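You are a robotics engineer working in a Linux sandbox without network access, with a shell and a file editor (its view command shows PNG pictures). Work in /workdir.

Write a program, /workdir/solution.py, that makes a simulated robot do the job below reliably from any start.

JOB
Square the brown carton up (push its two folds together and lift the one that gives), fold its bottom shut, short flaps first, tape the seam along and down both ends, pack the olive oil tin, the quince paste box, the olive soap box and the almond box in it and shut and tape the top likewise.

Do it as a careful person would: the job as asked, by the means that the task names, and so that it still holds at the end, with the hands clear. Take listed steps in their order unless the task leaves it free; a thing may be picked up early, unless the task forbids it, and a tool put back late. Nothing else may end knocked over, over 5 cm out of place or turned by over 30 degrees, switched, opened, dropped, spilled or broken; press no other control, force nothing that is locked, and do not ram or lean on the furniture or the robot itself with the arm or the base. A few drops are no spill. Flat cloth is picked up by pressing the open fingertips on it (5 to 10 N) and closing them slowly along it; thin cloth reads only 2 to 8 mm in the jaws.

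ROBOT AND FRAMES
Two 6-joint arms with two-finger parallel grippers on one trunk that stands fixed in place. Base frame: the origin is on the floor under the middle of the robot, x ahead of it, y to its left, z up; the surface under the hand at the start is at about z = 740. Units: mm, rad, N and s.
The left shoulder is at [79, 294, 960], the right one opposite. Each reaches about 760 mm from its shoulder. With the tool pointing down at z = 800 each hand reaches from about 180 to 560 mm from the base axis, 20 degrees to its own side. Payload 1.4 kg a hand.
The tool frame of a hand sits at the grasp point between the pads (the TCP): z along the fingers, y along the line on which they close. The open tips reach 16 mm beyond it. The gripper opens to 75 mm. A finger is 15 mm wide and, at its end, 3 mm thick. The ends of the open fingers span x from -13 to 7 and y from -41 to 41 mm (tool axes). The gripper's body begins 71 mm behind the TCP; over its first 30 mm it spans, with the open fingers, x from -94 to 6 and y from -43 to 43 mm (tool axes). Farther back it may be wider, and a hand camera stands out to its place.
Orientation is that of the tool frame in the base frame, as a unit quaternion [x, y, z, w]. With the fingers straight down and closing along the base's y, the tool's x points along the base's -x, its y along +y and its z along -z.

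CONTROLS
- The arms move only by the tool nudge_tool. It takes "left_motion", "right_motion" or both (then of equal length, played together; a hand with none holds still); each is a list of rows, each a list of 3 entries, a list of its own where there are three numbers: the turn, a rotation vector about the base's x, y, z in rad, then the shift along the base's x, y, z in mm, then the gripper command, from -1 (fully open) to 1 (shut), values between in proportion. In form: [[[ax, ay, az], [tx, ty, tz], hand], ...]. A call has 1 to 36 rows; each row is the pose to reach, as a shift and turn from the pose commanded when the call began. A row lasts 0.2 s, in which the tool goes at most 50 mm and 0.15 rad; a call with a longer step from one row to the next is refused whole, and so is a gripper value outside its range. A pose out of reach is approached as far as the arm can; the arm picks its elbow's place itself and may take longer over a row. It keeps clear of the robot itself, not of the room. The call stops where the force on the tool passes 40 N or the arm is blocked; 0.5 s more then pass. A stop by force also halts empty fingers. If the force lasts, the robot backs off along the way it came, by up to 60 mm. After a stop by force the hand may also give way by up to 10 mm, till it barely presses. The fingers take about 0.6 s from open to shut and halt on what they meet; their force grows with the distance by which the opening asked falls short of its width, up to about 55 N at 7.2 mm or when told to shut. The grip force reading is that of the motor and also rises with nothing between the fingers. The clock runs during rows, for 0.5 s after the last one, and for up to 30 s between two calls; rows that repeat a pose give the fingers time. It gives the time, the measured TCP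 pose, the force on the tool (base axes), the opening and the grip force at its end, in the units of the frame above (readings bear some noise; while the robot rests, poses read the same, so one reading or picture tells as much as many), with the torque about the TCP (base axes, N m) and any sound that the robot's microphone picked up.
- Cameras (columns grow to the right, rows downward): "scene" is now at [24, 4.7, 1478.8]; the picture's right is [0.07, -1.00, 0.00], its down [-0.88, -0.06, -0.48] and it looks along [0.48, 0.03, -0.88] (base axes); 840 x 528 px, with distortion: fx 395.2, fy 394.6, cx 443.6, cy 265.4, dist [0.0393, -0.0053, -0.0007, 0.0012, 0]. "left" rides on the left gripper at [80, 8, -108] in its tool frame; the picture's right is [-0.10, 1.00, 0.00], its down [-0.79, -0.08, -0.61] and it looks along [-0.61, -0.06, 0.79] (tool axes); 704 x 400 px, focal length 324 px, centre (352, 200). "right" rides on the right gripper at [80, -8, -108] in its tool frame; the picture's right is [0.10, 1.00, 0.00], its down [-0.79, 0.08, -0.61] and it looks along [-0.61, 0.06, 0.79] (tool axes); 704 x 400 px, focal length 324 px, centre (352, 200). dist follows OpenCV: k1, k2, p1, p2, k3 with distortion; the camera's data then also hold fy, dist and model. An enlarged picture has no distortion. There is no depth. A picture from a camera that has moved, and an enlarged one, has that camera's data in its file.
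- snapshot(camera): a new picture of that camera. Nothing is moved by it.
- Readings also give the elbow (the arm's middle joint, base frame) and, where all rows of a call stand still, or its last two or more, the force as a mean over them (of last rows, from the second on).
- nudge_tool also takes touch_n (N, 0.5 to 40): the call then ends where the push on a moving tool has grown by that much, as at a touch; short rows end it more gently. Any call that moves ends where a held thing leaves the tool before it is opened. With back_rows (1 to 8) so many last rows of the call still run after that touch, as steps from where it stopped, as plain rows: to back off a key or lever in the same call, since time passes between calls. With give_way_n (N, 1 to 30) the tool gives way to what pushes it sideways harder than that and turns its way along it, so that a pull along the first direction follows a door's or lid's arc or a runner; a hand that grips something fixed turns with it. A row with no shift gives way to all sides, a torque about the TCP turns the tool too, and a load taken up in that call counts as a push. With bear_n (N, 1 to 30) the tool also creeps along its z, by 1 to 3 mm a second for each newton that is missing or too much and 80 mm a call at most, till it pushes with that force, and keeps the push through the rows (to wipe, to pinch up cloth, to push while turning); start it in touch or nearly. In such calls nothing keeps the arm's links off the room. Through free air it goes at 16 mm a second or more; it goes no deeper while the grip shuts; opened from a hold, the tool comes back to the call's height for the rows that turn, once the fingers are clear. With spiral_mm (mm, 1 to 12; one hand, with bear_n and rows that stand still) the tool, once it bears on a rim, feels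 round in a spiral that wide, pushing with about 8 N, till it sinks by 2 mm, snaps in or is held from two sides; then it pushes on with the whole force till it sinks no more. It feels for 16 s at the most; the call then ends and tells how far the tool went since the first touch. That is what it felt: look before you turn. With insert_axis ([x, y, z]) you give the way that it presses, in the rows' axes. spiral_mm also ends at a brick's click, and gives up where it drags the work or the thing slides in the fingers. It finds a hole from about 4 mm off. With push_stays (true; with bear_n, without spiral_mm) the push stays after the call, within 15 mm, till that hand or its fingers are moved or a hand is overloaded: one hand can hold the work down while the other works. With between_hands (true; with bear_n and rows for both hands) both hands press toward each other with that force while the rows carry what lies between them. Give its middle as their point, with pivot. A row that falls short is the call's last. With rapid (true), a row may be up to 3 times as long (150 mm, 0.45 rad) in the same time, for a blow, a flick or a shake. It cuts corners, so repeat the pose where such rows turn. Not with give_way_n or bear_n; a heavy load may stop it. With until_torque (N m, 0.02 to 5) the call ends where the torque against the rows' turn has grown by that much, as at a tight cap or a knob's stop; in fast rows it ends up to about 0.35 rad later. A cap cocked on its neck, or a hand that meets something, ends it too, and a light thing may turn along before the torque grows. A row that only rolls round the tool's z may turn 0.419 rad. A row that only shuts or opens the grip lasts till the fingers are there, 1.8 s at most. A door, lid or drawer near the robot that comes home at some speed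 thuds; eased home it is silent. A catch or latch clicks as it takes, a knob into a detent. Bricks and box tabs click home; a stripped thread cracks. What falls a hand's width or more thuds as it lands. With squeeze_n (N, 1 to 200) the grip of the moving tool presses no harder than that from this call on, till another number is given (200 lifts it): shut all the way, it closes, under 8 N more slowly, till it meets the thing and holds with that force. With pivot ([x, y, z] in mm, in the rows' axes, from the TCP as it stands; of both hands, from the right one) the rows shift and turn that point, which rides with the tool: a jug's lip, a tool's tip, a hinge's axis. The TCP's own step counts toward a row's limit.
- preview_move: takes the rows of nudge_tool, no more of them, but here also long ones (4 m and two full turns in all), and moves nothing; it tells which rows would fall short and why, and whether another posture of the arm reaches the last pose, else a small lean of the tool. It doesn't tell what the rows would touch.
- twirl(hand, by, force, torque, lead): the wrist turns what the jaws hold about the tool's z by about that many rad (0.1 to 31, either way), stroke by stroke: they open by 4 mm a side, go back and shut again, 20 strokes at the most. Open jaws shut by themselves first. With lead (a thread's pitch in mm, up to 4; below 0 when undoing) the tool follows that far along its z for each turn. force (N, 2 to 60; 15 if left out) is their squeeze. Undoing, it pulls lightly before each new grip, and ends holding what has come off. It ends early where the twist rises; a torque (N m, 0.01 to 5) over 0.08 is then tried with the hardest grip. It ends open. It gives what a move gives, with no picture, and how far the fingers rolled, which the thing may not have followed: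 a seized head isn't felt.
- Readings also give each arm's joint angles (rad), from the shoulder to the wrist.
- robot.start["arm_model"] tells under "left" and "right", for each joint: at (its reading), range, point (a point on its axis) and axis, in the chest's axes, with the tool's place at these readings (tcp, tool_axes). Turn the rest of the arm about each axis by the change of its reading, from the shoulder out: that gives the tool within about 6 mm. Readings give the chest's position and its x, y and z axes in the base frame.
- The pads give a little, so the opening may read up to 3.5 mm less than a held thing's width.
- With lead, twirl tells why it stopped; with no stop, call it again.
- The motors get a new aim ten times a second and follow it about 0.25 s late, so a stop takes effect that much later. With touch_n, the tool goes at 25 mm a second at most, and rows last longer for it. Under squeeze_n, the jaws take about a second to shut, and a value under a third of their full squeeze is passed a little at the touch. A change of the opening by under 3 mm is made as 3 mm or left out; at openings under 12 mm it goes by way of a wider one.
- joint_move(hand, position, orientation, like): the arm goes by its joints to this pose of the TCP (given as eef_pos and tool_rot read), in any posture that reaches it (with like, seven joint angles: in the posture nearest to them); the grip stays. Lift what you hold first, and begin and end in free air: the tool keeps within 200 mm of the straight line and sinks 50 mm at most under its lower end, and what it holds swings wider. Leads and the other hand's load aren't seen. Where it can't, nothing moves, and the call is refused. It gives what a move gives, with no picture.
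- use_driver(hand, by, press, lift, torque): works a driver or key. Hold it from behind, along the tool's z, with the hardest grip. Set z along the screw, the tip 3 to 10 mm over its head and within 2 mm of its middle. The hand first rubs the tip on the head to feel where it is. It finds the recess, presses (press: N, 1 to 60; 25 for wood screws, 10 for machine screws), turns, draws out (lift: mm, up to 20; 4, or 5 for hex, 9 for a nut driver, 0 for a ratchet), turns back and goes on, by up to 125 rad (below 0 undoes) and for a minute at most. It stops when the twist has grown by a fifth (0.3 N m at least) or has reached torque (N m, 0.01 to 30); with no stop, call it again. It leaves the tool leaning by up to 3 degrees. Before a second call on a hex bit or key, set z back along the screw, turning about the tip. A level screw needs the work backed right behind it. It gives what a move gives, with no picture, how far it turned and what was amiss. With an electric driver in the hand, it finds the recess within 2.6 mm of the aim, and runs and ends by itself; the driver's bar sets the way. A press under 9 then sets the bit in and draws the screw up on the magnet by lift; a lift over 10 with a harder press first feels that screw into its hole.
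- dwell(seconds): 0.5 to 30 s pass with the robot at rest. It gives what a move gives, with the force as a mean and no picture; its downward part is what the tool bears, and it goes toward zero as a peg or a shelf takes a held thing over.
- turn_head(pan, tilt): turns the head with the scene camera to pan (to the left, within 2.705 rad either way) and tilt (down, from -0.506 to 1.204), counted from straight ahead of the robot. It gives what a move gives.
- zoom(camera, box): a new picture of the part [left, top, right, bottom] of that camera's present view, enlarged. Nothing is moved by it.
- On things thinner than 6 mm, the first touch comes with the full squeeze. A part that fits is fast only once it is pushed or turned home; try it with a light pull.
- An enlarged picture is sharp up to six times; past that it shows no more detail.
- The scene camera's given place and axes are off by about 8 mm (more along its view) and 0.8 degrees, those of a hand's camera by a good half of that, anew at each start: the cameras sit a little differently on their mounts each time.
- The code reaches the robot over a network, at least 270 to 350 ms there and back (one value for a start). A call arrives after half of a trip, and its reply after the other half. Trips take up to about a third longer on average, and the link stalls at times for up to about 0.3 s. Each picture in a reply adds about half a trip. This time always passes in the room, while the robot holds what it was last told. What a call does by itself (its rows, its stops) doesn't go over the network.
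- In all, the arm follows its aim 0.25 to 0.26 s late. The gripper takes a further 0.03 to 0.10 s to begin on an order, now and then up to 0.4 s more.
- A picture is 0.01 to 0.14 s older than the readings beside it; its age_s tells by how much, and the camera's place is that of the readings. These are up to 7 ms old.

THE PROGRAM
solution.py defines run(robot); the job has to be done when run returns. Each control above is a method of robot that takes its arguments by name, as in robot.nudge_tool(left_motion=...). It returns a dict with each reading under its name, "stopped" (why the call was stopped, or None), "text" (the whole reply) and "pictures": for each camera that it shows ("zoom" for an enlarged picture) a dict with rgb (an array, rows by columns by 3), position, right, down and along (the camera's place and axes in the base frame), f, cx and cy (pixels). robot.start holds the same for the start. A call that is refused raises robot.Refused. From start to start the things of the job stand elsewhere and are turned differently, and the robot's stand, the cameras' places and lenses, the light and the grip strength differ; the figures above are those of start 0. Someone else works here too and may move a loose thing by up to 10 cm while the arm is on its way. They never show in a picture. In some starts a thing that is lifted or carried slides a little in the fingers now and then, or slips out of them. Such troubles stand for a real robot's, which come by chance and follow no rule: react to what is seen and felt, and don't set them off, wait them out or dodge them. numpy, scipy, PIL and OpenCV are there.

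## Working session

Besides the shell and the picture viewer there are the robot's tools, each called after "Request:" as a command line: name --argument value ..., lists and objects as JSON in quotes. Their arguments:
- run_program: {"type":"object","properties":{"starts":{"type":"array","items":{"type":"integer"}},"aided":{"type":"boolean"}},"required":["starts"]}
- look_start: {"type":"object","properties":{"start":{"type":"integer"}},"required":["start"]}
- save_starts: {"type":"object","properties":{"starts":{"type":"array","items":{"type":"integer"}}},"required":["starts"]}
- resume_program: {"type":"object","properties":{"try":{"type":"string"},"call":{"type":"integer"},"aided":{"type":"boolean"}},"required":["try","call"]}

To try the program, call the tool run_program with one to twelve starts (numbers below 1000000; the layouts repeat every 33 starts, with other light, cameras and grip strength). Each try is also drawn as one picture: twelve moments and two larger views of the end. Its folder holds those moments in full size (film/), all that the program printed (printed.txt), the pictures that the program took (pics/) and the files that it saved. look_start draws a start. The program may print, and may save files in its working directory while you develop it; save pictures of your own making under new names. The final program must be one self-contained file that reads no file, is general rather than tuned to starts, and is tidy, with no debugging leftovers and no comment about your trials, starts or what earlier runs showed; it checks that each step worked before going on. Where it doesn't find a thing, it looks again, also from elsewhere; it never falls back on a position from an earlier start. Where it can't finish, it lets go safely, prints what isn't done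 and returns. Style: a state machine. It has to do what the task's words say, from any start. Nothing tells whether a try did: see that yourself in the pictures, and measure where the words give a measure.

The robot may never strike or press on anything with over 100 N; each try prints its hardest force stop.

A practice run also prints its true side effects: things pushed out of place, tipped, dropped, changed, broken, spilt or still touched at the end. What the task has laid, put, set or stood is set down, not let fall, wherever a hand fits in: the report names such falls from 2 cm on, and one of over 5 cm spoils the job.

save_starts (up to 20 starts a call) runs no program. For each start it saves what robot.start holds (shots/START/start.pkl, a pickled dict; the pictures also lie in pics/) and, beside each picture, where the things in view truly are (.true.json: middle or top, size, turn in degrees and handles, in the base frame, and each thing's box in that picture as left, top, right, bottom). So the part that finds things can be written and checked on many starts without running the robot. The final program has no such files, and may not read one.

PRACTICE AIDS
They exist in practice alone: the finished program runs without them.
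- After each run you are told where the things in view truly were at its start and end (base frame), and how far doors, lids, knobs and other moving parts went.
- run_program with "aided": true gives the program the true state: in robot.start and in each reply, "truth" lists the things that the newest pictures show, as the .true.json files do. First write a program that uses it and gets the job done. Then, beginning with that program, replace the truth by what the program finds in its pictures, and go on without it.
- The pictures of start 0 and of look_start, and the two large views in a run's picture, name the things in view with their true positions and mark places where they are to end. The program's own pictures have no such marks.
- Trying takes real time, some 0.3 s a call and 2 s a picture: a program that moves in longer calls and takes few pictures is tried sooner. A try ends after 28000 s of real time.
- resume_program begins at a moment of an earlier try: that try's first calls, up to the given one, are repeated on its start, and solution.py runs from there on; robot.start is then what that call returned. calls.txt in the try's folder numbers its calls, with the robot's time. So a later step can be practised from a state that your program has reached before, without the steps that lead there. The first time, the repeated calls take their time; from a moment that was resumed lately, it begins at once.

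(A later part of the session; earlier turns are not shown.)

Request:
run_program --starts '[66,93,98,99,100,116,121,129,134,120,109,130]' --aided true

```text
start 66: the program ran to its end; ended at 1111 s after 456 calls; force stops 0; side effects: none; picture: runs/168_start66/film.png
truly, at the start (base frame, mm): brown carton middle [480.0, -108.0, 742.0], turned -97.0 degrees; olive oil tin middle [370.0, 119.0, 759.0], turned -137.0 degrees; brown carton inside top [436.0, -102.0, 818.0], turned -97.0 degrees; quince paste box middle [375.0, 277.0, 756.0], turned -141.0 degrees; olive soap box middle [511.0, 151.0, 755.0], turned 176.0 degrees; almond box middle [498.0, 296.0, 759.0], turned -114.0 degrees; brown carton front bottom flap middle [392.0, -97.0, 742.0], turned to 0.0 degrees (shut 90.0, open 0.0); brown carton left bottom flap middle [401.0, -62.0, 748.0], turned to 0.0 degrees (shut 90.0, open 0.0); brown carton back bottom flap middle [373.0, -245.0, 751.0], turned to 0.0 degrees (shut 90.0, open 0.0); brown carton left wall middle [485.0, -73.0, 748.0], turned to 2.0 degrees (shut 90.0, open 0.0); brown carton back wall middle [461.0, -257.0, 751.0], turned to 178.0 degrees (shut 90.0, open 0.0); brown carton left top flap middle [569.0, -84.0, 748.0], turned to 0.0 degrees (shut 90.0, open 0.0); brown carton front top flap middle [568.0, -119.0, 742.0], turned to 0.0 degrees (shut 90.0, open 0.0); brown carton back top flap middle [549.0, -268.0, 751.0], turned to 0.0 degrees (shut 90.0, open 0.0)
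truly, at the end (base frame, mm): brown carton middle [508.0, 6.0, 792.0], turned -37.0 degrees; olive oil tin middle [453.0, -102.0, 765.0], turned 145.0 degrees; brown carton inside top [462.0, -55.0, 748.0], turned -37.0 degrees; quince paste box middle [515.0, -42.0, 763.0], turned 144.0 degrees; olive soap box middle [455.0, -105.0, 799.0], turned 145.0 degrees; almond box middle [506.0, -45.0, 797.0], turned 143.0 degrees; green tape gun middle [501.0, -502.0, 769.0], turned 25.0 degrees
truly, parts that move: brown carton front bottom flap turns from 90 (shut) to 0 (open) degrees: 0 at the start, -1.9 to 90.4 on the way, 90 at the end; brown carton left bottom flap turns from 90 (shut) to 0 (open) degrees: 0 at the start, -1.9 to 159.6 on the way, 89.7 at the end; brown carton back bottom flap turns from 90 (shut) to 0 (open) degrees: 0 at the start, -2.6 to 90.4 on the way, 90 at the end; brown carton left wall turns from 90 (shut) to 0 (open) degrees: 2 at the start, 2 to 135 on the way, 87.4 at the end; brown carton back wall turns from 90 (shut) to 0 (open) degrees: 178 at the start, 45 to 178 on the way, 92.6 at the end; brown carton left top flap turns from 90 (shut) to 0 (open) degrees: 0 at the start, -1.6 to 158.8 on the way, 92.4 at the end; brown carton front top flap turns from 90 (shut) to 0 (open) degrees: 0 at the start, -0.8 to 90.4 on the way, 90.3 at the end; brown carton back top flap turns from 90 (shut) to 0 (open) degrees: 0 at the start, -1.8 to 90.4 on the way, 90.3 at the end

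start 93: the program ran to its end; ended at 1759 s after 714 calls; force stops 0; side effects: none; picture: runs/168_start93/film.png
truly, at the start (base frame, mm): brown carton middle [500.0, -175.0, 742.0], turned -90.0 degrees; olive oil tin middle [359.0, 3.0, 759.0], turned -100.0 degrees; brown carton inside top [455.0, -175.0, 818.0], turned -90.0 degrees; quince paste box middle [402.0, 192.0, 756.0], turned -66.0 degrees; olive soap box middle [584.0, -6.0, 755.0], turned 63.0 degrees; almond box middle [535.0, 148.0, 759.0], turned 9.0 degrees; brown carton front bottom flap middle [411.0, -175.0, 742.0], turned to 0.0 degrees (shut 90.0, open 0.0); brown carton left bottom flap middle [415.0, -140.0, 748.0], turned to 0.0 degrees (shut 90.0, open 0.0); brown carton back bottom flap middle [411.0, -325.0, 751.0], turned to 0.0 degrees (shut 90.0, open 0.0); brown carton left wall middle [500.0, -140.0, 748.0], turned to 2.0 degrees (shut 90.0, open 0.0); brown carton back wall middle [500.0, -325.0, 751.0], turned to 178.0 degrees (shut 90.0, open 0.0); brown carton left top flap middle [585.0, -140.0, 748.0], turned to 0.0 degrees (shut 90.0, open 0.0); brown carton front top flap middle [589.0, -175.0, 742.0], turned to 0.0 degrees (shut 90.0, open 0.0); brown carton back top flap middle [589.0, -325.0, 751.0], turned to 0.0 degrees (shut 90.0, open 0.0); spindle block middle [450.0, 788.0, 755.0], turned -90.0 degrees; steel press disc middle [610.0, 796.0, 806.0], turned 0.0 degrees
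truly, at the end (base frame, mm): brown carton middle [499.0, -24.0, 792.0], turned -44.0 degrees; olive oil tin middle [438.0, -131.0, 765.0], turned -41.0 degrees; quince paste box middle [487.0, -64.0, 762.0], turned -41.0 degrees; olive soap box middle [434.0, -116.0, 799.0], turned 136.0 degrees; almond box middle [491.0, -69.0, 797.0], turned -45.0 degrees; green tape gun middle [517.0, -591.0, 769.0], turned 22.0 degrees; spindle block middle [450.0, 788.0, 755.0], turned -90.0 degrees
truly, parts that move: brown carton front bottom flap turns from 90 (shut) to 0 (open) degrees: 0 at the start, -10.2 to 90.5 on the way, 90 at the end; brown carton left bottom flap turns from 90 (shut) to 0 (open) degrees: 0 at the start, -2.2 to 162.9 on the way, 91.6 at the end; brown carton back bottom flap turns from 90 (shut) to 0 (open) degrees: 0 at the start, -10.8 to 90.4 on the way, 90 at the end; brown carton left wall turns from 90 (shut) to 0 (open) degrees: 2 at the start, 2 to 135 on the way, 87.5 at the end; brown carton back wall turns from 90 (shut) to 0 (open) degrees: 178 at the start, 45 to 178 on the way, 92.5 at the end; brown carton left top flap turns from 90 (shut) to 0 (open) degrees: 0 at the start, 0 to 161.9 on the way, 94.7 at the end; brown carton front top flap turns from 90 (shut) to 0 (open) degrees: 0 at the start, -3.7 to 90.4 on the way, 51.6 at the end; brown carton back top flap turns from 90 (shut) to 0 (open) degrees: 0 at the start, -13.5 to 3.4 on the way, -1.2 at the end

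start 98: the program ran to its end; ended at 1459 s after 592 calls; force stops 0; side effects: none; picture: runs/168_start98/film.png
truly, at the start (base frame, mm): brown carton middle [505.0, -332.0, 742.0], turned -84.0 degrees; olive oil tin middle [464.0, -78.0, 759.0], turned 112.0 degrees; brown carton inside top [461.0, -337.0, 818.0], turned -84.0 degrees; quince paste box middle [546.0, 96.0, 756.0], turned 123.0 degrees; olive soap box middle [573.0, -81.0, 755.0], turned 63.0 degrees; almond box middle [676.0, -72.0, 759.0], turned 2.0 degrees; brown carton left bottom flap middle [417.0, -306.0, 748.0], turned to 0.0 degrees (shut 90.0, open 0.0); brown carton front bottom flap middle [417.0, -341.0, 742.0], turned to 0.0 degrees (shut 90.0, open 0.0); brown carton back bottom flap middle [432.0, -490.0, 751.0], turned to 0.0 degrees (shut 90.0, open 0.0); brown carton left wall middle [502.0, -297.0, 748.0], turned to 2.0 degrees (shut 90.0, open 0.0); brown carton right bottom flap middle [440.0, -525.0, 744.0], turned to -0.0 degrees (shut 90.0, open 0.0); brown carton back wall middle [521.0, -481.0, 751.0], turned to 178.0 degrees (shut 90.0, open 0.0); brown carton left top flap middle [586.0, -289.0, 748.0], turned to 0.0 degrees (shut 90.0, open 0.0); brown carton front top flap middle [594.0, -323.0, 742.0], turned to 0.0 degrees (shut 90.0, open 0.0); brown carton back top flap middle [609.0, -472.0, 751.0], turned to 0.0 degrees (shut 90.0, open 0.0); spindle block middle [500.0, 688.0, 755.0], turned -90.0 degrees
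truly, at the end (base frame, mm): brown carton middle [502.0, -17.0, 792.0], turned -39.0 degrees; olive oil tin middle [438.0, -118.0, 766.0], turned 143.0 degrees; brown carton inside top [453.0, -76.0, 748.0], turned -39.0 degrees; quince paste box middle [494.0, -62.0, 762.0], turned 141.0 degrees; olive soap box middle [447.0, -122.0, 800.0], turned 143.0 degrees; almond box middle [491.0, -63.0, 797.0], turned -39.0 degrees; spindle block middle [500.0, 688.0, 755.0], turned -90.0 degrees; steel press disc middle [660.0, 696.0, 806.0], turned 0.0 degrees
truly, parts that move: brown carton left bottom flap turns from 90 (shut) to 0 (open) degrees: 0 at the start, -0.8 to 161.5 on the way, 89.7 at the end; brown carton front bottom flap turns from 90 (shut) to 0 (open) degrees: 0 at the start, -3.4 to 90.4 on the way, 90 at the end; brown carton back bottom flap turns from 90 (shut) to 0 (open) degrees: 0 at the start, -3.2 to 90.4 on the way, 90 at the end; brown carton left wall turns from 90 (shut) to 0 (open) degrees: 2 at the start, 2 to 135 on the way, 87.5 at the end; brown carton right bottom flap turns from 90 (shut) to 0 (open) degrees: -0 at the start, -1.9 to 157.2 on the way, 89.7 at the end; brown carton back wall turns from 90 (shut) to 0 (open) degrees: 178 at the start, 45 to 178 on the way, 92.5 at the end; brown carton left top flap turns from 90 (shut) to 0 (open) degrees: 0 at the start, -2.2 to 162.1 on the way, 94.6 at the end; brown carton front top flap turns from 90 (shut) to 0 (open) degrees: 0 at the start, -0.8 to 90.3 on the way, 90.3 at the end

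start 99: the program ran to its end; ended at 1067 s after 427 calls; force stops 0; side effects: none; picture: runs/168_start99/film.png
truly, at the start (base frame, mm): brown carton middle [480.0, -108.0, 742.0], turned -97.0 degrees; olive oil tin middle [370.0, 119.0, 759.0], turned -137.0 degrees; brown carton inside top [436.0, -102.0, 818.0], turned -97.0 degrees; quince paste box middle [375.0, 277.0, 756.0], turned -141.0 degrees; olive soap box middle [511.0, 151.0, 755.0], turned 176.0 degrees; almond box middle [498.0, 296.0, 759.0], turned -114.0 degrees; brown carton left bottom flap middle [401.0, -62.0, 748.0], turned to 0.0 degrees (shut 90.0, open 0.0); brown carton front bottom flap middle [392.0, -97.0, 742.0], turned to 0.0 degrees (shut 90.0, open 0.0); brown carton back bottom flap middle [373.0, -245.0, 751.0], turned to 0.0 degrees (shut 90.0, open 0.0); brown carton left wall middle [485.0, -73.0, 748.0], turned to 2.0 degrees (shut 90.0, open 0.0); brown carton back wall middle [461.0, -257.0, 751.0], turned to 178.0 degrees (shut 90.0, open 0.0); brown carton left top flap middle [569.0, -84.0, 748.0], turned to 0.0 degrees (shut 90.0, open 0.0); brown carton front top flap middle [568.0, -119.0, 742.0], turned to 0.0 degrees (shut 90.0, open 0.0); brown carton back top flap middle [549.0, -268.0, 751.0], turned to 0.0 degrees (shut 90.0, open 0.0)
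truly, at the end (base frame, mm): brown carton middle [505.0, 2.0, 792.0], turned -38.0 degrees; olive oil tin middle [451.0, -104.0, 765.0], turned 143.0 degrees; brown carton inside top [457.0, -58.0, 748.0], turned -38.0 degrees; quince paste box middle [508.0, -46.0, 763.0], turned 143.0 degrees; olive soap box middle [450.0, -103.0, 799.0], turned 143.0 degrees; almond box middle [502.0, -48.0, 797.0], turned 144.0 degrees; green tape gun middle [498.0, -506.0, 769.0], turned 25.0 degrees
truly, parts that move: brown carton left bottom flap turns from 90 (shut) to 0 (open) degrees: 0 at the start, -2.3 to 159.5 on the way, 89.7 at the end; brown carton front bottom flap turns from 90 (shut) to 0 (open) degrees: 0 at the start, -1.8 to 90.4 on the way, 90 at the end; brown carton back bottom flap turns from 90 (shut) to 0 (open) degrees: 0 at the start, -2.9 to 90.4 on the way, 90 at the end; brown carton left wall turns from 90 (shut) to 0 (open) degrees: 2 at the start, 2 to 135 on the way, 87.4 at the end; brown carton back wall turns from 90 (shut) to 0 (open) degrees: 178 at the start, 45 to 178 on the way, 92.6 at the end; brown carton left top flap turns from 90 (shut) to 0 (open) degrees: 0 at the start, -2.7 to 158.6 on the way, 92.4 at the end; brown carton front top flap turns from 90 (shut) to 0 (open) degrees: 0 at the start, -0.6 to 90.4 on the way, 90.3 at the end; brown carton back top flap turns from 90 (shut) to 0 (open) degrees: 0 at the start, -1.9 to 90.3 on the way, 90.3 at the end

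start 100: the program ran to its end; ended at 971 s after 386 calls; force stops 0; side effects: none; picture: runs/168_start100/film.png
truly, at the start (base frame, mm): brown carton middle [496.0, -195.0, 742.0], turned -76.0 degrees; olive oil tin middle [690.0, -1.0, 759.0], turned -112.0 degrees; brown carton inside top [453.0, -205.0, 818.0], turned -76.0 degrees; quince paste box middle [633.0, 166.0, 756.0], turned 180.0 degrees; olive soap box middle [511.0, 106.0, 755.0], turned 140.0 degrees; almond box middle [580.0, 0.0, 759.0], turned -174.0 degrees; brown carton left bottom flap middle [405.0, -181.0, 748.0], turned to 0.0 degrees (shut 90.0, open 0.0); brown carton front bottom flap middle [410.0, -216.0, 742.0], turned to 0.0 degrees (shut 90.0, open 0.0); brown carton left wall middle [488.0, -161.0, 748.0], turned to 2.0 degrees (shut 90.0, open 0.0); brown carton back bottom flap middle [445.0, -361.0, 751.0], turned to 0.0 degrees (shut 90.0, open 0.0); brown carton back wall middle [531.0, -340.0, 751.0], turned to 178.0 degrees (shut 90.0, open 0.0); brown carton left top flap middle [571.0, -141.0, 748.0], turned to 0.0 degrees (shut 90.0, open 0.0); brown carton front top flap middle [583.0, -174.0, 742.0], turned to 0.0 degrees (shut 90.0, open 0.0); brown carton back top flap middle [618.0, -320.0, 751.0], turned to 0.0 degrees (shut 90.0, open 0.0); spindle block middle [500.0, 688.0, 755.0], turned -90.0 degrees
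truly, at the end (base frame, mm): brown carton middle [449.0, -33.0, 866.0], turned -94.0 degrees; olive oil tin middle [392.0, 264.0, 759.0], turned 87.0 degrees; brown carton inside top [526.0, -38.0, 911.0], turned -94.0 degrees; quince paste box middle [691.0, 220.0, 756.0], turned -175.0 degrees; olive soap box middle [563.0, 253.0, 755.0], turned 177.0 degrees; almond box middle [469.0, 256.0, 759.0], turned 89.0 degrees; spindle block middle [500.0, 688.0, 755.0], turned -90.0 degrees; green tape gun middle [558.0, -646.0, 769.0], turned 17.0 degrees; steel press disc middle [660.0, 696.0, 806.0], turned 0.0 degrees
truly, parts that move: brown carton left bottom flap turns from 90 (shut) to 0 (open) degrees: 0 at the start, -2.7 to 161.7 on the way, 94.2 at the end; brown carton front bottom flap turns from 90 (shut) to 0 (open) degrees: 0 at the start, -3.7 to 90.4 on the way, 90.2 at the end; brown carton left wall turns from 90 (shut) to 0 (open) degrees: 2 at the start, 2 to 135 on the way, 87.4 at the end; brown carton back bottom flap turns from 90 (shut) to 0 (open) degrees: 0 at the start, -3.3 to 90.4 on the way, 90.2 at the end; brown carton back wall turns from 90 (shut) to 0 (open) degrees: 178 at the start, 45 to 178 on the way, 92.6 at the end; brown carton left top flap turns from 90 (shut) to 0 (open) degrees: 0 at the start, 0 to 0.1 on the way, 0.1 at the end; brown carton front top flap turns from 90 (shut) to 0 (open) degrees: 0 at the start, -1.8 to 1.9 on the way, -0.7 at the end; brown carton back top flap turns from 90 (shut) to 0 (open) degrees: 0 at the start, -0.1 to 2.9 on the way, 1 at the end

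start 116: the program ran to its end; ended at 1410 s after 593 calls; force stops 0; side effects: none; picture: runs/168_start116/film.png
truly, at the start (base frame, mm): brown carton middle [403.0, -172.0, 742.0], turned -74.0 degrees; olive oil tin middle [617.0, 110.0, 759.0], turned 156.0 degrees; brown carton inside top [360.0, -184.0, 818.0], turned -74.0 degrees; quince paste box middle [430.0, 83.0, 756.0], turned 163.0 degrees; olive soap box middle [545.0, -17.0, 755.0], turned 139.0 degrees; almond box middle [625.0, -142.0, 759.0], turned 114.0 degrees; brown carton left bottom flap middle [311.0, -161.0, 748.0], turned to 0.0 degrees (shut 90.0, open 0.0); brown carton front bottom flap middle [317.0, -196.0, 742.0], turned to 0.0 degrees (shut 90.0, open 0.0); brown carton left wall middle [393.0, -138.0, 748.0], turned to 2.0 degrees (shut 90.0, open 0.0); brown carton back bottom flap middle [358.0, -340.0, 751.0], turned to 0.0 degrees (shut 90.0, open 0.0); brown carton left top flap middle [475.0, -115.0, 748.0], turned to 0.0 degrees (shut 90.0, open 0.0); brown carton front top flap middle [488.0, -148.0, 742.0], turned to 0.0 degrees (shut 90.0, open 0.0); brown carton back wall middle [443.0, -316.0, 751.0], turned to 178.0 degrees (shut 90.0, open 0.0); brown carton back top flap middle [529.0, -292.0, 751.0], turned to 0.0 degrees (shut 90.0, open 0.0); spindle block middle [450.0, 738.0, 755.0], turned -90.0 degrees
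truly, at the end (base frame, mm): brown carton middle [501.0, -15.0, 792.0], turned -40.0 degrees; quince paste box middle [491.0, -58.0, 762.0], turned 140.0 degrees; olive soap box middle [444.0, -120.0, 799.0], turned 142.0 degrees; almond box middle [494.0, -58.0, 797.0], turned 140.0 degrees; spindle block middle [450.0, 738.0, 755.0], turned -90.0 degrees; steel press disc middle [610.0, 746.0, 806.0], turned 0.0 degrees
truly, parts that move: brown carton left bottom flap turns from 90 (shut) to 0 (open) degrees: 0 at the start, -0.4 to 162.4 on the way, 91.5 at the end; brown carton front bottom flap turns from 90 (shut) to 0 (open) degrees: 0 at the start, -2.9 to 90.4 on the way, 90 at the end; brown carton left wall turns from 90 (shut) to 0 (open) degrees: 2 at the start, 2 to 135 on the way, 87.5 at the end; brown carton back bottom flap turns from 90 (shut) to 0 (open) degrees: 0 at the start, -3.3 to 90.4 on the way, 90 at the end; brown carton left top flap turns from 90 (shut) to 0 (open) degrees: 0 at the start, 0 to 162.1 on the way, 94.6 at the end; brown carton front top flap turns from 90 (shut) to 0 (open) degrees: 0 at the start, -0.6 to 90.3 on the way, 90.3 at the end; brown carton back wall turns from 90 (shut) to 0 (open) degrees: 178 at the start, 45 to 178 on the way, 92.5 at the end; brown carton back top flap turns from 90 (shut) to 0 (open) degrees: 0 at the start, -0.3 to 90.3 on the way, 90.3 at the end

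start 121: the program ran to its end; ended at 1172 s after 487 calls; force stops 0; side effects: none; picture: runs/168_start121/film.png
truly, at the start (base frame, mm): brown carton middle [462.0, -104.0, 742.0], turned -73.0 degrees; olive oil tin middle [455.0, 107.0, 759.0], turned -118.0 degrees; brown carton inside top [420.0, -117.0, 818.0], turned -73.0 degrees; quince paste box middle [678.0, 207.0, 756.0], turned -84.0 degrees; olive soap box middle [604.0, 51.0, 755.0], turned 16.0 degrees; almond box middle [562.0, 264.0, 759.0], turned -84.0 degrees; brown carton left bottom flap middle [371.0, -96.0, 748.0], turned to 0.0 degrees (shut 90.0, open 0.0); brown carton front bottom flap middle [377.0, -130.0, 742.0], turned to 0.0 degrees (shut 90.0, open 0.0); brown carton left wall middle [452.0, -71.0, 748.0], turned to 2.0 degrees (shut 90.0, open 0.0); brown carton back bottom flap middle [421.0, -274.0, 751.0], turned to 0.0 degrees (shut 90.0, open 0.0); brown carton back wall middle [506.0, -248.0, 751.0], turned to 178.0 degrees (shut 90.0, open 0.0); brown carton left top flap middle [533.0, -46.0, 748.0], turned to 0.0 degrees (shut 90.0, open 0.0); brown carton front top flap middle [547.0, -79.0, 742.0], turned to 0.0 degrees (shut 90.0, open 0.0); brown carton back top flap middle [591.0, -222.0, 751.0], turned to 0.0 degrees (shut 90.0, open 0.0)
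truly, at the end (base frame, mm): brown carton middle [500.0, 0.0, 792.0], turned -38.0 degrees; olive oil tin middle [441.0, -102.0, 766.0], turned 146.0 degrees; brown carton inside top [453.0, -61.0, 748.0], turned -38.0 degrees; quince paste box middle [497.0, -41.0, 762.0], turned -38.0 degrees; olive soap box middle [453.0, -110.0, 800.0], turned -35.0 degrees; almond box middle [497.0, -42.0, 797.0], turned -37.0 degrees; green tape gun middle [536.0, -450.0, 769.0], turned -7.0 degrees
truly, parts that move: brown carton left bottom flap turns from 90 (shut) to 0 (open) degrees: 0 at the start, 0 to 164.3 on the way, 89.7 at the end; brown carton front bottom flap turns from 90 (shut) to 0 (open) degrees: 0 at the start, -0.1 to 90.5 on the way, 90 at the end; brown carton left wall turns from 90 (shut) to 0 (open) degrees: 2 at the start, 2 to 135 on the way, 87.5 at the end; brown carton back bottom flap turns from 90 (shut) to 0 (open) degrees: 0 at the start, -0.1 to 90.4 on the way, 90 at the end; brown carton back wall turns from 90 (shut) to 0 (open) degrees: 178 at the start, 45 to 178 on the way, 92.5 at the end; brown carton left top flap turns from 90 (shut) to 0 (open) degrees: 0 at the start, -0.5 to 163.2 on the way, 95.2 at the end; brown carton front top flap turns from 90 (shut) to 0 (open) degrees: 0 at the start, -1.1 to 90.3 on the way, 90.3 at the end; brown carton back top flap turns from 90 (shut) to 0 (open) degrees: 0 at the start, -2.6 to 90.3 on the way, 90.3 at the end

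start 129: the program ran to its end; ended at 1228 s after 508 calls; force stops 0; side effects: none; picture: runs/168_start129/film.png
truly, at the start (base frame, mm): olive oil tin middle [492.0, 117.0, 759.0], turned 8.0 degrees; brown carton inside top [410.0, -89.0, 818.0], turned -72.0 degrees; quince paste box middle [454.0, 220.0, 756.0], turned 169.0 degrees; olive soap box middle [687.0, 134.0, 755.0], turned 128.0 degrees; almond box middle [700.0, 265.0, 759.0], turned 65.0 degrees; brown carton left bottom flap middle [361.0, -67.0, 748.0], turned to 0.0 degrees (shut 90.0, open 0.0); brown carton front bottom flap middle [368.0, -102.0, 742.0], turned to 0.0 degrees (shut 90.0, open 0.0); brown carton left wall middle [442.0, -42.0, 748.0], turned to 2.0 degrees (shut 90.0, open 0.0); brown carton back bottom flap middle [413.0, -245.0, 751.0], turned to 0.0 degrees (shut 90.0, open 0.0); brown carton back wall middle [498.0, -218.0, 751.0], turned to 178.0 degrees (shut 90.0, open 0.0); brown carton left top flap middle [523.0, -16.0, 748.0], turned to 0.0 degrees (shut 90.0, open 0.0); brown carton front top flap middle [537.0, -48.0, 742.0], turned to 0.0 degrees (shut 90.0, open 0.0); spindle block middle [500.0, 838.0, 755.0], turned -90.0 degrees; brown carton back top flap middle [582.0, -191.0, 751.0], turned to 0.0 degrees (shut 90.0, open 0.0)
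truly, at the end (base frame, mm): brown carton middle [502.0, 2.0, 792.0], turned -37.0 degrees; olive oil tin middle [457.0, -106.0, 765.0], turned -35.0 degrees; quince paste box middle [500.0, -43.0, 762.0], turned 144.0 degrees; olive soap box middle [450.0, -110.0, 799.0], turned 143.0 degrees; green tape gun middle [638.0, -554.0, 769.0], turned -11.0 degrees
truly, parts that move: brown carton left bottom flap turns from 90 (shut) to 0 (open) degrees: 0 at the start, -1.7 to 161.7 on the way, 90.1 at the end; brown carton front bottom flap turns from 90 (shut) to 0 (open) degrees: 0 at the start, 0 to 90.4 on the way, 90 at the end; brown carton left wall turns from 90 (shut) to 0 (open) degrees: 2 at the start, 2 to 135 on the way, 87.4 at the end; brown carton back bottom flap turns from 90 (shut) to 0 (open) degrees: 0 at the start, 0 to 90.4 on the way, 90 at the end; brown carton back wall turns from 90 (shut) to 0 (open) degrees: 178 at the start, 45 to 178 on the way, 92.6 at the end; brown carton left top flap turns from 90 (shut) to 0 (open) degrees: 0 at the start, -2.2 to 162.2 on the way, 94.6 at the end; brown carton front top flap turns from 90 (shut) to 0 (open) degrees: 0 at the start, -1.5 to 90.3 on the way, 90.3 at the end; brown carton back top flap turns from 90 (shut) to 0 (open) degrees: 0 at the start, -1.5 to 90.3 on the way, 90.3 at the end

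start 134: the program ran to its end; ended at 1273 s after 498 calls; force stops 0; side effects: none; picture: runs/168_start134/film.png
truly, at the start (base frame, mm): brown carton middle [550.0, -276.0, 742.0], turned -129.0 degrees; olive oil tin middle [391.0, -94.0, 759.0], turned -163.0 degrees; brown carton inside top [515.0, -248.0, 818.0], turned -129.0 degrees; quince paste box middle [549.0, 97.0, 756.0], turned 21.0 degrees; olive soap box middle [603.0, -84.0, 755.0], turned -171.0 degrees; almond box middle [680.0, 38.0, 759.0], turned 25.0 degrees; brown carton back bottom flap middle [387.0, -337.0, 751.0], turned to 0.0 degrees (shut 90.0, open 0.0); brown carton front bottom flap middle [481.0, -220.0, 742.0], turned to 0.0 degrees (shut 90.0, open 0.0); brown carton left bottom flap middle [506.0, -195.0, 748.0], turned to 0.0 degrees (shut 90.0, open 0.0); brown carton back wall middle [456.0, -393.0, 751.0], turned to 178.0 degrees (shut 90.0, open 0.0); brown carton left wall middle [572.0, -249.0, 748.0], turned to 2.0 degrees (shut 90.0, open 0.0); spindle block middle [450.0, 688.0, 755.0], turned -90.0 degrees; brown carton back top flap middle [526.0, -448.0, 751.0], turned to 0.0 degrees (shut 90.0, open 0.0); brown carton front top flap middle [619.0, -331.0, 742.0], turned to 0.0 degrees (shut 90.0, open 0.0); brown carton left top flap middle [638.0, -302.0, 748.0], turned to 0.0 degrees (shut 90.0, open 0.0)
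truly, at the end (base frame, mm): brown carton middle [500.0, -2.0, 792.0], turned -38.0 degrees; olive oil tin middle [441.0, -104.0, 766.0], turned 142.0 degrees; brown carton inside top [452.0, -62.0, 748.0], turned -38.0 degrees; quince paste box middle [500.0, -44.0, 762.0], turned -39.0 degrees; olive soap box middle [448.0, -109.0, 800.0], turned 142.0 degrees; almond box middle [497.0, -46.0, 797.0], turned -40.0 degrees; spindle block middle [450.0, 688.0, 755.0], turned -90.0 degrees; green tape gun middle [536.0, -631.0, 769.0], turned -11.0 degrees; steel press disc middle [610.0, 696.0, 806.0], turned 0.0 degrees; woven press mat middle [610.0, 748.0, 806.0], turned 0.0 degrees
truly, parts that move: brown carton back bottom flap turns from 90 (shut) to 0 (open) degrees: 0 at the start, 0 to 90.4 on the way, 90 at the end; brown carton front bottom flap turns from 90 (shut) to 0 (open) degrees: 0 at the start, 0 to 90.5 on the way, 90 at the end; brown carton left bottom flap turns from 90 (shut) to 0 (open) degrees: 0 at the start, -0.5 to 164.2 on the way, 89.7 at the end; brown carton back wall turns from 90 (shut) to 0 (open) degrees: 178 at the start, 45 to 178 on the way, 92.6 at the end; brown carton left wall turns from 90 (shut) to 0 (open) degrees: 2 at the start, 2 to 135 on the way, 87.4 at the end; brown carton back top flap turns from 90 (shut) to 0 (open) degrees: 0 at the start, -1.6 to 90.3 on the way, 90.2 at the end; brown carton front top flap turns from 90 (shut) to 0 (open) degrees: 0 at the start, -1 to 90.4 on the way, 90.3 at the end; brown carton left top flap turns from 90 (shut) to 0 (open) degrees: 0 at the start, -0.9 to 163.7 on the way, 95.6 at the end

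start 120: the program ran to its end; ended at 1188 s after 489 calls; force stops 0; side effects: none; picture: runs/168_start120/film.png
truly, at the start (base frame, mm): brown carton middle [481.0, -228.0, 742.0], turned -98.0 degrees; olive oil tin middle [393.0, -3.0, 759.0], turned -172.0 degrees; brown carton inside top [437.0, -223.0, 818.0], turned -98.0 degrees; quince paste box middle [425.0, 149.0, 756.0], turned -42.0 degrees; olive soap box middle [530.0, -22.0, 755.0], turned 94.0 degrees; almond box middle [621.0, 23.0, 759.0], turned -94.0 degrees; brown carton front bottom flap middle [393.0, -217.0, 742.0], turned to 0.0 degrees (shut 90.0, open 0.0); brown carton left bottom flap middle [401.0, -183.0, 748.0], turned to 0.0 degrees (shut 90.0, open 0.0); brown carton back bottom flap middle [373.0, -365.0, 751.0], turned to 0.0 degrees (shut 90.0, open 0.0); brown carton left wall middle [486.0, -194.0, 748.0], turned to 2.0 degrees (shut 90.0, open 0.0); brown carton back wall middle [461.0, -377.0, 751.0], turned to 178.0 degrees (shut 90.0, open 0.0); brown carton left top flap middle [570.0, -205.0, 748.0], turned to 0.0 degrees (shut 90.0, open 0.0); brown carton front top flap middle [569.0, -240.0, 742.0], turned to 0.0 degrees (shut 90.0, open 0.0); brown carton back top flap middle [550.0, -389.0, 751.0], turned to 0.0 degrees (shut 90.0, open 0.0)
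truly, at the end (base frame, mm): brown carton middle [531.0, -124.0, 792.0], turned -86.0 degrees; olive oil tin middle [419.0, -123.0, 766.0], turned 95.0 degrees; brown carton inside top [454.0, -129.0, 748.0], turned -86.0 degrees; quince paste box middle [492.0, -116.0, 762.0], turned -88.0 degrees; olive soap box middle [429.0, -119.0, 800.0], turned 100.0 degrees; almond box middle [498.0, -123.0, 796.0], turned -87.0 degrees; spindle block middle [400.0, 738.0, 755.0], turned -90.0 degrees; steel press disc middle [560.0, 746.0, 806.0], turned 0.0 degrees; green tape gun middle [563.0, -641.0, 769.0], turned 19.0 degrees; brown carton right top flap middle [458.0, -210.0, 857.0], turned to 62.7 degrees (shut 90.0, open 0.0); brown carton right wall middle [461.0, -244.0, 792.0], turned to 87.5 degrees (shut 90.0, open 0.0); woven press mat middle [560.0, 798.0, 806.0], turned 0.0 degrees; brown carton back top flap middle [378.0, -140.0, 881.0], turned to 0.2 degrees (shut 90.0, open 0.0)
truly, parts that move: brown carton front bottom flap turns from 90 (shut) to 0 (open) degrees: 0 at the start, -3.4 to 90.5 on the way, 90 at the end; brown carton left bottom flap turns from 90 (shut) to 0 (open) degrees: 0 at the start, 0 to 162.9 on the way, 89.7 at the end; brown carton back bottom flap turns from 90 (shut) to 0 (open) degrees: 0 at the start, -6 to 90.4 on the way, 90 at the end; brown carton left wall turns from 90 (shut) to 0 (open) degrees: 2 at the start, 2 to 135 on the way, 87.5 at the end; brown carton back wall turns from 90 (shut) to 0 (open) degrees: 178 at the start, 45 to 178 on the way, 92.5 at the end; brown carton left top flap turns from 90 (shut) to 0 (open) degrees: 0 at the start, -4.2 to 29.3 on the way, 14.3 at the end; brown carton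 front top flap turns from 90 (shut) to 0 (open) degrees: 0 at the start, -6.7 to 5.4 on the way, 1.1 at the end; brown carton back top flap turns from 90 (shut) to 0 (open) degrees: 0 at the start, -1.4 to 6.1 on the way, 0.2 at the end

start 109: the program ran to its end; ended at 1262 s after 520 calls; force stops 0; side effects: none; picture: runs/168_start109/film.png
truly, at the start (base frame, mm): brown carton middle [434.0, -272.0, 742.0], turned -72.0 degrees; olive oil tin middle [327.0, -34.0, 759.0], turned 110.0 degrees; brown carton inside top [391.0, -285.0, 818.0], turned -72.0 degrees; quince paste box middle [420.0, 84.0, 756.0], turned -177.0 degrees; olive soap box middle [444.0, -45.0, 755.0], turned -142.0 degrees; almond box middle [645.0, 124.0, 759.0], turned -169.0 degrees; brown carton left bottom flap middle [342.0, -264.0, 748.0], turned to 0.0 degrees (shut 90.0, open 0.0); brown carton front bottom flap middle [349.0, -299.0, 742.0], turned to 0.0 degrees (shut 90.0, open 0.0); brown carton left wall middle [423.0, -238.0, 748.0], turned to 2.0 degrees (shut 90.0, open 0.0); brown carton back bottom flap middle [395.0, -442.0, 751.0], turned to 0.0 degrees (shut 90.0, open 0.0); brown carton back wall middle [480.0, -414.0, 751.0], turned to 178.0 degrees (shut 90.0, open 0.0); brown carton left top flap middle [504.0, -212.0, 748.0], turned to 0.0 degrees (shut 90.0, open 0.0); brown carton front top flap middle [518.0, -244.0, 742.0], turned to 0.0 degrees (shut 90.0, open 0.0); brown carton back top flap middle [564.0, -387.0, 751.0], turned to 0.0 degrees (shut 90.0, open 0.0); spindle block middle [400.0, 738.0, 755.0], turned -90.0 degrees
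truly, at the end (base frame, mm): brown carton middle [500.0, -20.0, 792.0], turned -41.0 degrees; olive oil tin middle [438.0, -124.0, 766.0], turned 138.0 degrees; brown carton inside top [450.0, -78.0, 748.0], turned -41.0 degrees; quince paste box middle [489.0, -65.0, 762.0], turned 139.0 degrees; olive soap box middle [443.0, -125.0, 800.0], turned 139.0 degrees; spindle block middle [400.0, 738.0, 755.0], turned -90.0 degrees; steel press disc middle [560.0, 746.0, 806.0], turned 0.0 degrees; green tape gun middle [564.0, -628.0, 769.0], turned -1.0 degrees
truly, parts that move: brown carton left bottom flap turns from 90 (shut) to 0 (open) degrees: 0 at the start, -0.9 to 162.8 on the way, 89.7 at the end; brown carton front bottom flap turns from 90 (shut) to 0 (open) degrees: 0 at the start, -3.4 to 90.5 on the way, 90 at the end; brown carton left wall turns from 90 (shut) to 0 (open) degrees: 2 at the start, 2 to 135 on the way, 87.5 at the end; brown carton back bottom flap turns from 90 (shut) to 0 (open) degrees: 0 at the start, -3.5 to 90 on the way, 90 at the end; brown carton back wall turns from 90 (shut) to 0 (open) degrees: 178 at the start, 45 to 178 on the way, 92.5 at the end; brown carton left top flap turns from 90 (shut) to 0 (open) degrees: 0 at the start, -0.3 to 161.7 on the way, 94.7 at the end; brown carton front top flap turns from 90 (shut) to 0 (open) degrees: 0 at the start, -2.9 to 90.3 on the way, 90.3 at the end; brown carton back top flap turns from 90 (shut) to 0 (open) degrees: 0 at the start, -4.1 to 90.4 on the way, 90.3 at the end

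start 130: the program ran to its end; ended at 1143 s after 472 calls; force stops 0; side effects: none; picture: runs/168_start130/film.png
truly, at the start (base frame, mm): brown carton middle [402.0, -140.0, 742.0], turned -77.0 degrees; olive oil tin middle [415.0, 60.0, 759.0], turned 8.0 degrees; brown carton inside top [359.0, -150.0, 818.0], turned -77.0 degrees; quince paste box middle [341.0, 201.0, 756.0], turned -55.0 degrees; olive soap box middle [557.0, 66.0, 755.0], turned 97.0 degrees; almond box middle [579.0, 193.0, 759.0], turned -70.0 degrees; brown carton left bottom flap middle [312.0, -125.0, 748.0], turned to 0.0 degrees (shut 90.0, open 0.0); brown carton front bottom flap middle [316.0, -160.0, 742.0], turned to 0.0 degrees (shut 90.0, open 0.0); brown carton left wall middle [394.0, -106.0, 748.0], turned to 2.0 degrees (shut 90.0, open 0.0); brown carton back bottom flap middle [350.0, -306.0, 751.0], turned to 0.0 degrees (shut 90.0, open 0.0); brown carton back wall middle [437.0, -286.0, 751.0], turned to 178.0 degrees (shut 90.0, open 0.0); brown carton left top flap middle [477.0, -86.0, 748.0], turned to 0.0 degrees (shut 90.0, open 0.0); brown carton front top flap middle [489.0, -120.0, 742.0], turned to 0.0 degrees (shut 90.0, open 0.0); brown carton back top flap middle [523.0, -266.0, 751.0], turned to 0.0 degrees (shut 90.0, open 0.0); spindle block middle [400.0, 788.0, 755.0], turned -90.0 degrees
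truly, at the end (base frame, mm): brown carton middle [502.0, -20.0, 792.0], turned -40.0 degrees; olive oil tin middle [446.0, -130.0, 766.0], turned -36.0 degrees; brown carton inside top [452.0, -79.0, 748.0], turned -40.0 degrees; quince paste box middle [492.0, -58.0, 762.0], turned -39.0 degrees; olive soap box middle [445.0, -114.0, 800.0], turned 139.0 degrees; spindle block middle [400.0, 788.0, 755.0], turned -90.0 degrees; steel press disc middle [560.0, 796.0, 806.0], turned 0.0 degrees; green tape gun middle [626.0, -610.0, 769.0], turned 15.0 degrees
truly, parts that move: brown carton left bottom flap turns from 90 (shut) to 0 (open) degrees: 0 at the start, -3.2 to 161.1 on the way, 89.7 at the end; brown carton front bottom flap turns from 90 (shut) to 0 (open) degrees: 0 at the start, -12 to 90.5 on the way, 90 at the end; brown carton left wall turns from 90 (shut) to 0 (open) degrees: 2 at the start, 2 to 135 on the way, 87.5 at the end; brown carton back bottom flap turns from 90 (shut) to 0 (open) degrees: 0 at the start, -12.8 to 90.4 on the way, 90 at the end; brown carton back wall turns from 90 (shut) to 0 (open) degrees: 178 at the start, 45 to 178 on the way, 92.5 at the end; brown carton left top flap turns from 90 (shut) to 0 (open) degrees: 0 at the start, -1 to 161.7 on the way, 94.7 at the end; brown carton front top flap turns from 90 (shut) to 0 (open) degrees: 0 at the start, -3.4 to 90.4 on the way, 90.3 at the end; brown carton back top flap turns from 90 (shut) to 0 (open) degrees: 0 at the start, -3.3 to 90.3 on the way, 90.3 at the end
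```

```bash
cd /workdir; ./lg 168 40 '!!|Stopped|moved|leant|Done|Error|thud|BAD' | cut -c1-260
```

```text
== 168_start100
[0] survey | flat [514 -268 14] g0.99 | olive oil tin [690 -1 -112] err [-7.8 3.4 1 ] g0.00 tilt0 BAD
[26] clear | olive oil tin [690 -1 -112] err [-7.8 2.8 1 ] g0.00 tilt0 BAD | shift quince paste box drag [630 169 1] [692 228 7]
[36] clear | olive oil tin [690 -1 -112] err [-7.8 2.8 1 ] g0.00 tilt0 BAD | shift olive oil tin drag [682 2 69] [693 60 74]
[48] clear | olive oil tin [696 -3 -113] err [-7.7 2.8 2 ] g0.00 tilt0 BAD | shift olive oil tin drag [688 -0 69] [692 106 77]
[59] clear | olive oil tin [705 89 -111] err [-7.8 2.8 0 ] g0.00 tilt0 BAD | shift almond box drag [567 62 27] [407 272 48]
[69] clear | olive oil tin [705 89 -111] err [-7.8 2.8 1.5] g0.00 tilt0 BAD | shift almond box carry [418 263 46] [463 258 90]
[82] clear | olive oil tin [705 89 -111] err [-7.8 2.8 0 ] g0.00 tilt0 BAD | shift olive oil tin drag [697 92 69] [450 -3 51]
[220] tape | >> 221 stopped in row 4 (right hand): the held thing left the tool; the commanded pose is now the measured one |!! tape: stopped in row 4 (right hand): the held thing left the
[374] turn_over | not side [463 -38 12] g0.94 [389.0, -54.0, 866.0] [464 -37 13] |Stopped in the state "turn_over" Not done: taping the top, packing the olive oil tin, packing the quince paste box, packing the olive soap box, packin
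== 168_start109
[237] turn_over | not side [479 -36 12] g0.94 [403.0, -49.0, 866.0] [478 -33 12] |!! turn_over: the carton is not between the hands
[259] turn_over | not side [461 -40 13] g0.93 [385.0, -54.0, 866.0] [460 -37 13] |!! turn_over: the carton is not between the hands
[514] lay_gun |Done.
== 168_start116
[236] turn_over | not side [458 -38 10] g0.95 [382.0, -51.0, 866.0] [457 -36 11] |!! turn_over: the carton is not between the hands
[483] lay_gun | >> 486 stopped in row 5 (right hand): the held thing left the tool; the commanded pose is now the measured one |!! lay_gun: stopped in row 5 (right hand): the held thing left 
[491] lay_gun |!! lay_gun: the tape gun is not between the fingers
[502] lay_gun |!! lay_gun: the tape gun is not between the fingers
[515] lay_gun |!! lay_gun: the tape gun is not between the fingers
[528] lay_gun |!! lay_gun: the tape gun is not between the fingers
[541] lay_gun |!! lay_gun: the tape gun is not between the fingers
[554] lay_gun |!! lay_gun: the tape gun is not between the fingers
[567] lay_gun |!! lay_gun: the tape gun is not between the fingers
[580] lay_gun |!! lay_gun: the tape gun is not between the fingers
== 168_start120
[185] take_gun | [492 -11 17] g0.90  | >> 194 stopped in row 6 (left hand): the arm was blocked  |!! take_gun: stopped in row 6 (left hand): the arm was blocked 
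[324] stow | >> 330 the left forearm leant on something, up to 5 N
[423] fold_long | [483 -77 5] g0.84  |!! fold_long: the fingers missed a flap
[432] fold_long | [485 -82 2] g0.85  | >> 439 stopped in row 11 (left hand): the held thing left the tool; the commanded pose is now the measured one |!! fold_long: stopped in row 11 (left hand): the held thing lef
[444] fold_long | [479 -95 1] g0.84 rtf=63  | >> 451 stopped in row 6 (left hand): the held thing left the tool; the commanded pose is now the measured one |!! fold_long: stopped in row 6 (left hand): the held thing left
[456] fold_long | [481 -100 -2] g0.82 rtf=63  | >> 463 stopped in row 12 (left hand): the held thing left the tool; the commanded pose is now the measured one |!! fold_long: stopped in row 12 (left hand): the held thing lef
[468] fold_long | [444 -121 11] g0.84 btf=0 rtf=63  | >> 473 stopped in row 2 (left hand): the held thing left the tool; the commanded pose is now the measured one |!! fold_long: stopped in row 2 (left hand): the held thing left
[478] fold_long | [450 -125 7] g0.82 btf=0 rtf=63  |!! fold_long: the fingers missed a flap |Stopped in the state "fold_long" Not done: taping the top.
== 168_start121
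[483] lay_gun |Done.
== 168_start129
[25] clear | olive soap box [439 399 157] err [-1.7 -1.9 -7 ] g0.00 tilt0 BAD | shift quince paste box carry [452 219 -10] [427 295 90]
[169] tape | >> 171 heard: thud stopped in row 36 (right hand): the held thing left the tool; the commanded pose is now the measured one |!! tape: stopped in row 36 (right hand): the held thing left th
[506] lay_gun |Done.
== 168_start130
[101] start_short | [459 -66 11] err [4.2 -7.6 -5.8] g0.77 t90 rbf=1 rw=81 BAD
[110] fold_short | [462 -61 8] err [4.9 -8.9 -5.4] g0.72 t90 rbf=20 rw=81 BAD
[427] tape | roller off [-12.9 17.6 -1.2] slope 93 tilt 83 | [453 -79 50] g0.93 [49.9] btf=50 ftf=48 ltf=95 rbf=90 rtf=89  | >> 451 the left forearm leant on something, up to 5 N | >> 458 heard: rip, snap, rip | >> 459 heard: rip, snap
[464] lay_gun |Done.
== 168_start134
[494] lay_gun |Done.
== 168_start66
[39] clear | quince paste box [375 277 -141] err [-1 -0.8 -6 ] g0.00 tilt0 BAD
[446] lay_gun |Done.
== 168_start93
[110] start_short | [503 -43 16] err [1.1 -7.1 -8.1] g0.78 t90 BAD
[254] turn_over | not side [464 -38 12] g0.93 [388.0, -53.0, 866.0] [463 -36 13] |!! turn_over: the carton is not between the hands
[274] turn_over | not side [464 -35 9] g0.93 [388.0, -47.0, 866.0] [464 -35 9] |!! turn_over: the carton is not between the hands
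[507] tape | roller off [0.6 -2.5 3.6] slope 85 tilt 90 | [445 -81 47] g0.81 [98] btf=-1 ftf=46 ltf=95 rbf=90 rtf=84  | >> 540 heard: snap |!! tape: the tape did not take on the flaps
[544] tape | roller off [-9 1.2 1 ] slope 83 tilt 88 | [446 -81 47] g0.82 [98] btf=-2 ftf=52 ltf=95 rbf=90 rtf=85  | >> 572 heard: snap |!! tape: the tape did not take on the flaps
[576] tape | roller off [1 -0.6 -0.2] slope 84 tilt 88 | [446 -81 47] g0.82 [98] btf=-1 ftf=52 ltf=95 rbf=90 rtf=85  | >> 604 heard: snap |!! tape: the tape did not take on the flaps
[608] tape | roller off [-15.2 -1.3 2.1] slope 84 tilt 84 | [446 -81 47] g0.82 [98] btf=-1 ftf=52 ltf=95 rbf=90 rtf=85  | >> 637 heard: snap |!! tape: the tape did not take on the flaps
[641] tape | roller off [1.2 0.2 0.1] slope 84 tilt 84 | [446 -80 46] g0.81 [98] btf=-1 ftf=52 ltf=95 rbf=90 rtf=85  | >> 670 heard: snap |!! tape: the tape did not take on the flaps
[674] tape | roller off [-2.3 0.1 1.1] slope 84 tilt 84 | [446 -79 46] g0.81 [98] btf=-1 ftf=52 ltf=95 rbf=90 rtf=85  | >> 701 heard: snap |!! tape: the tape did not take on the flaps |Stopped in the state "tape" Not done: taping the top.
== 168_start98
[34] clear |!! clear: there is no room to put the goods aside
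[331] turn_over | not side [460 -36 10] g0.94 [385.0, -49.0, 866.0] [460 -34 11] |!! turn_over: the carton is not between the hands
[586] lay_gun |Done.
== 168_start99
[419] lay_gun |Done.
```

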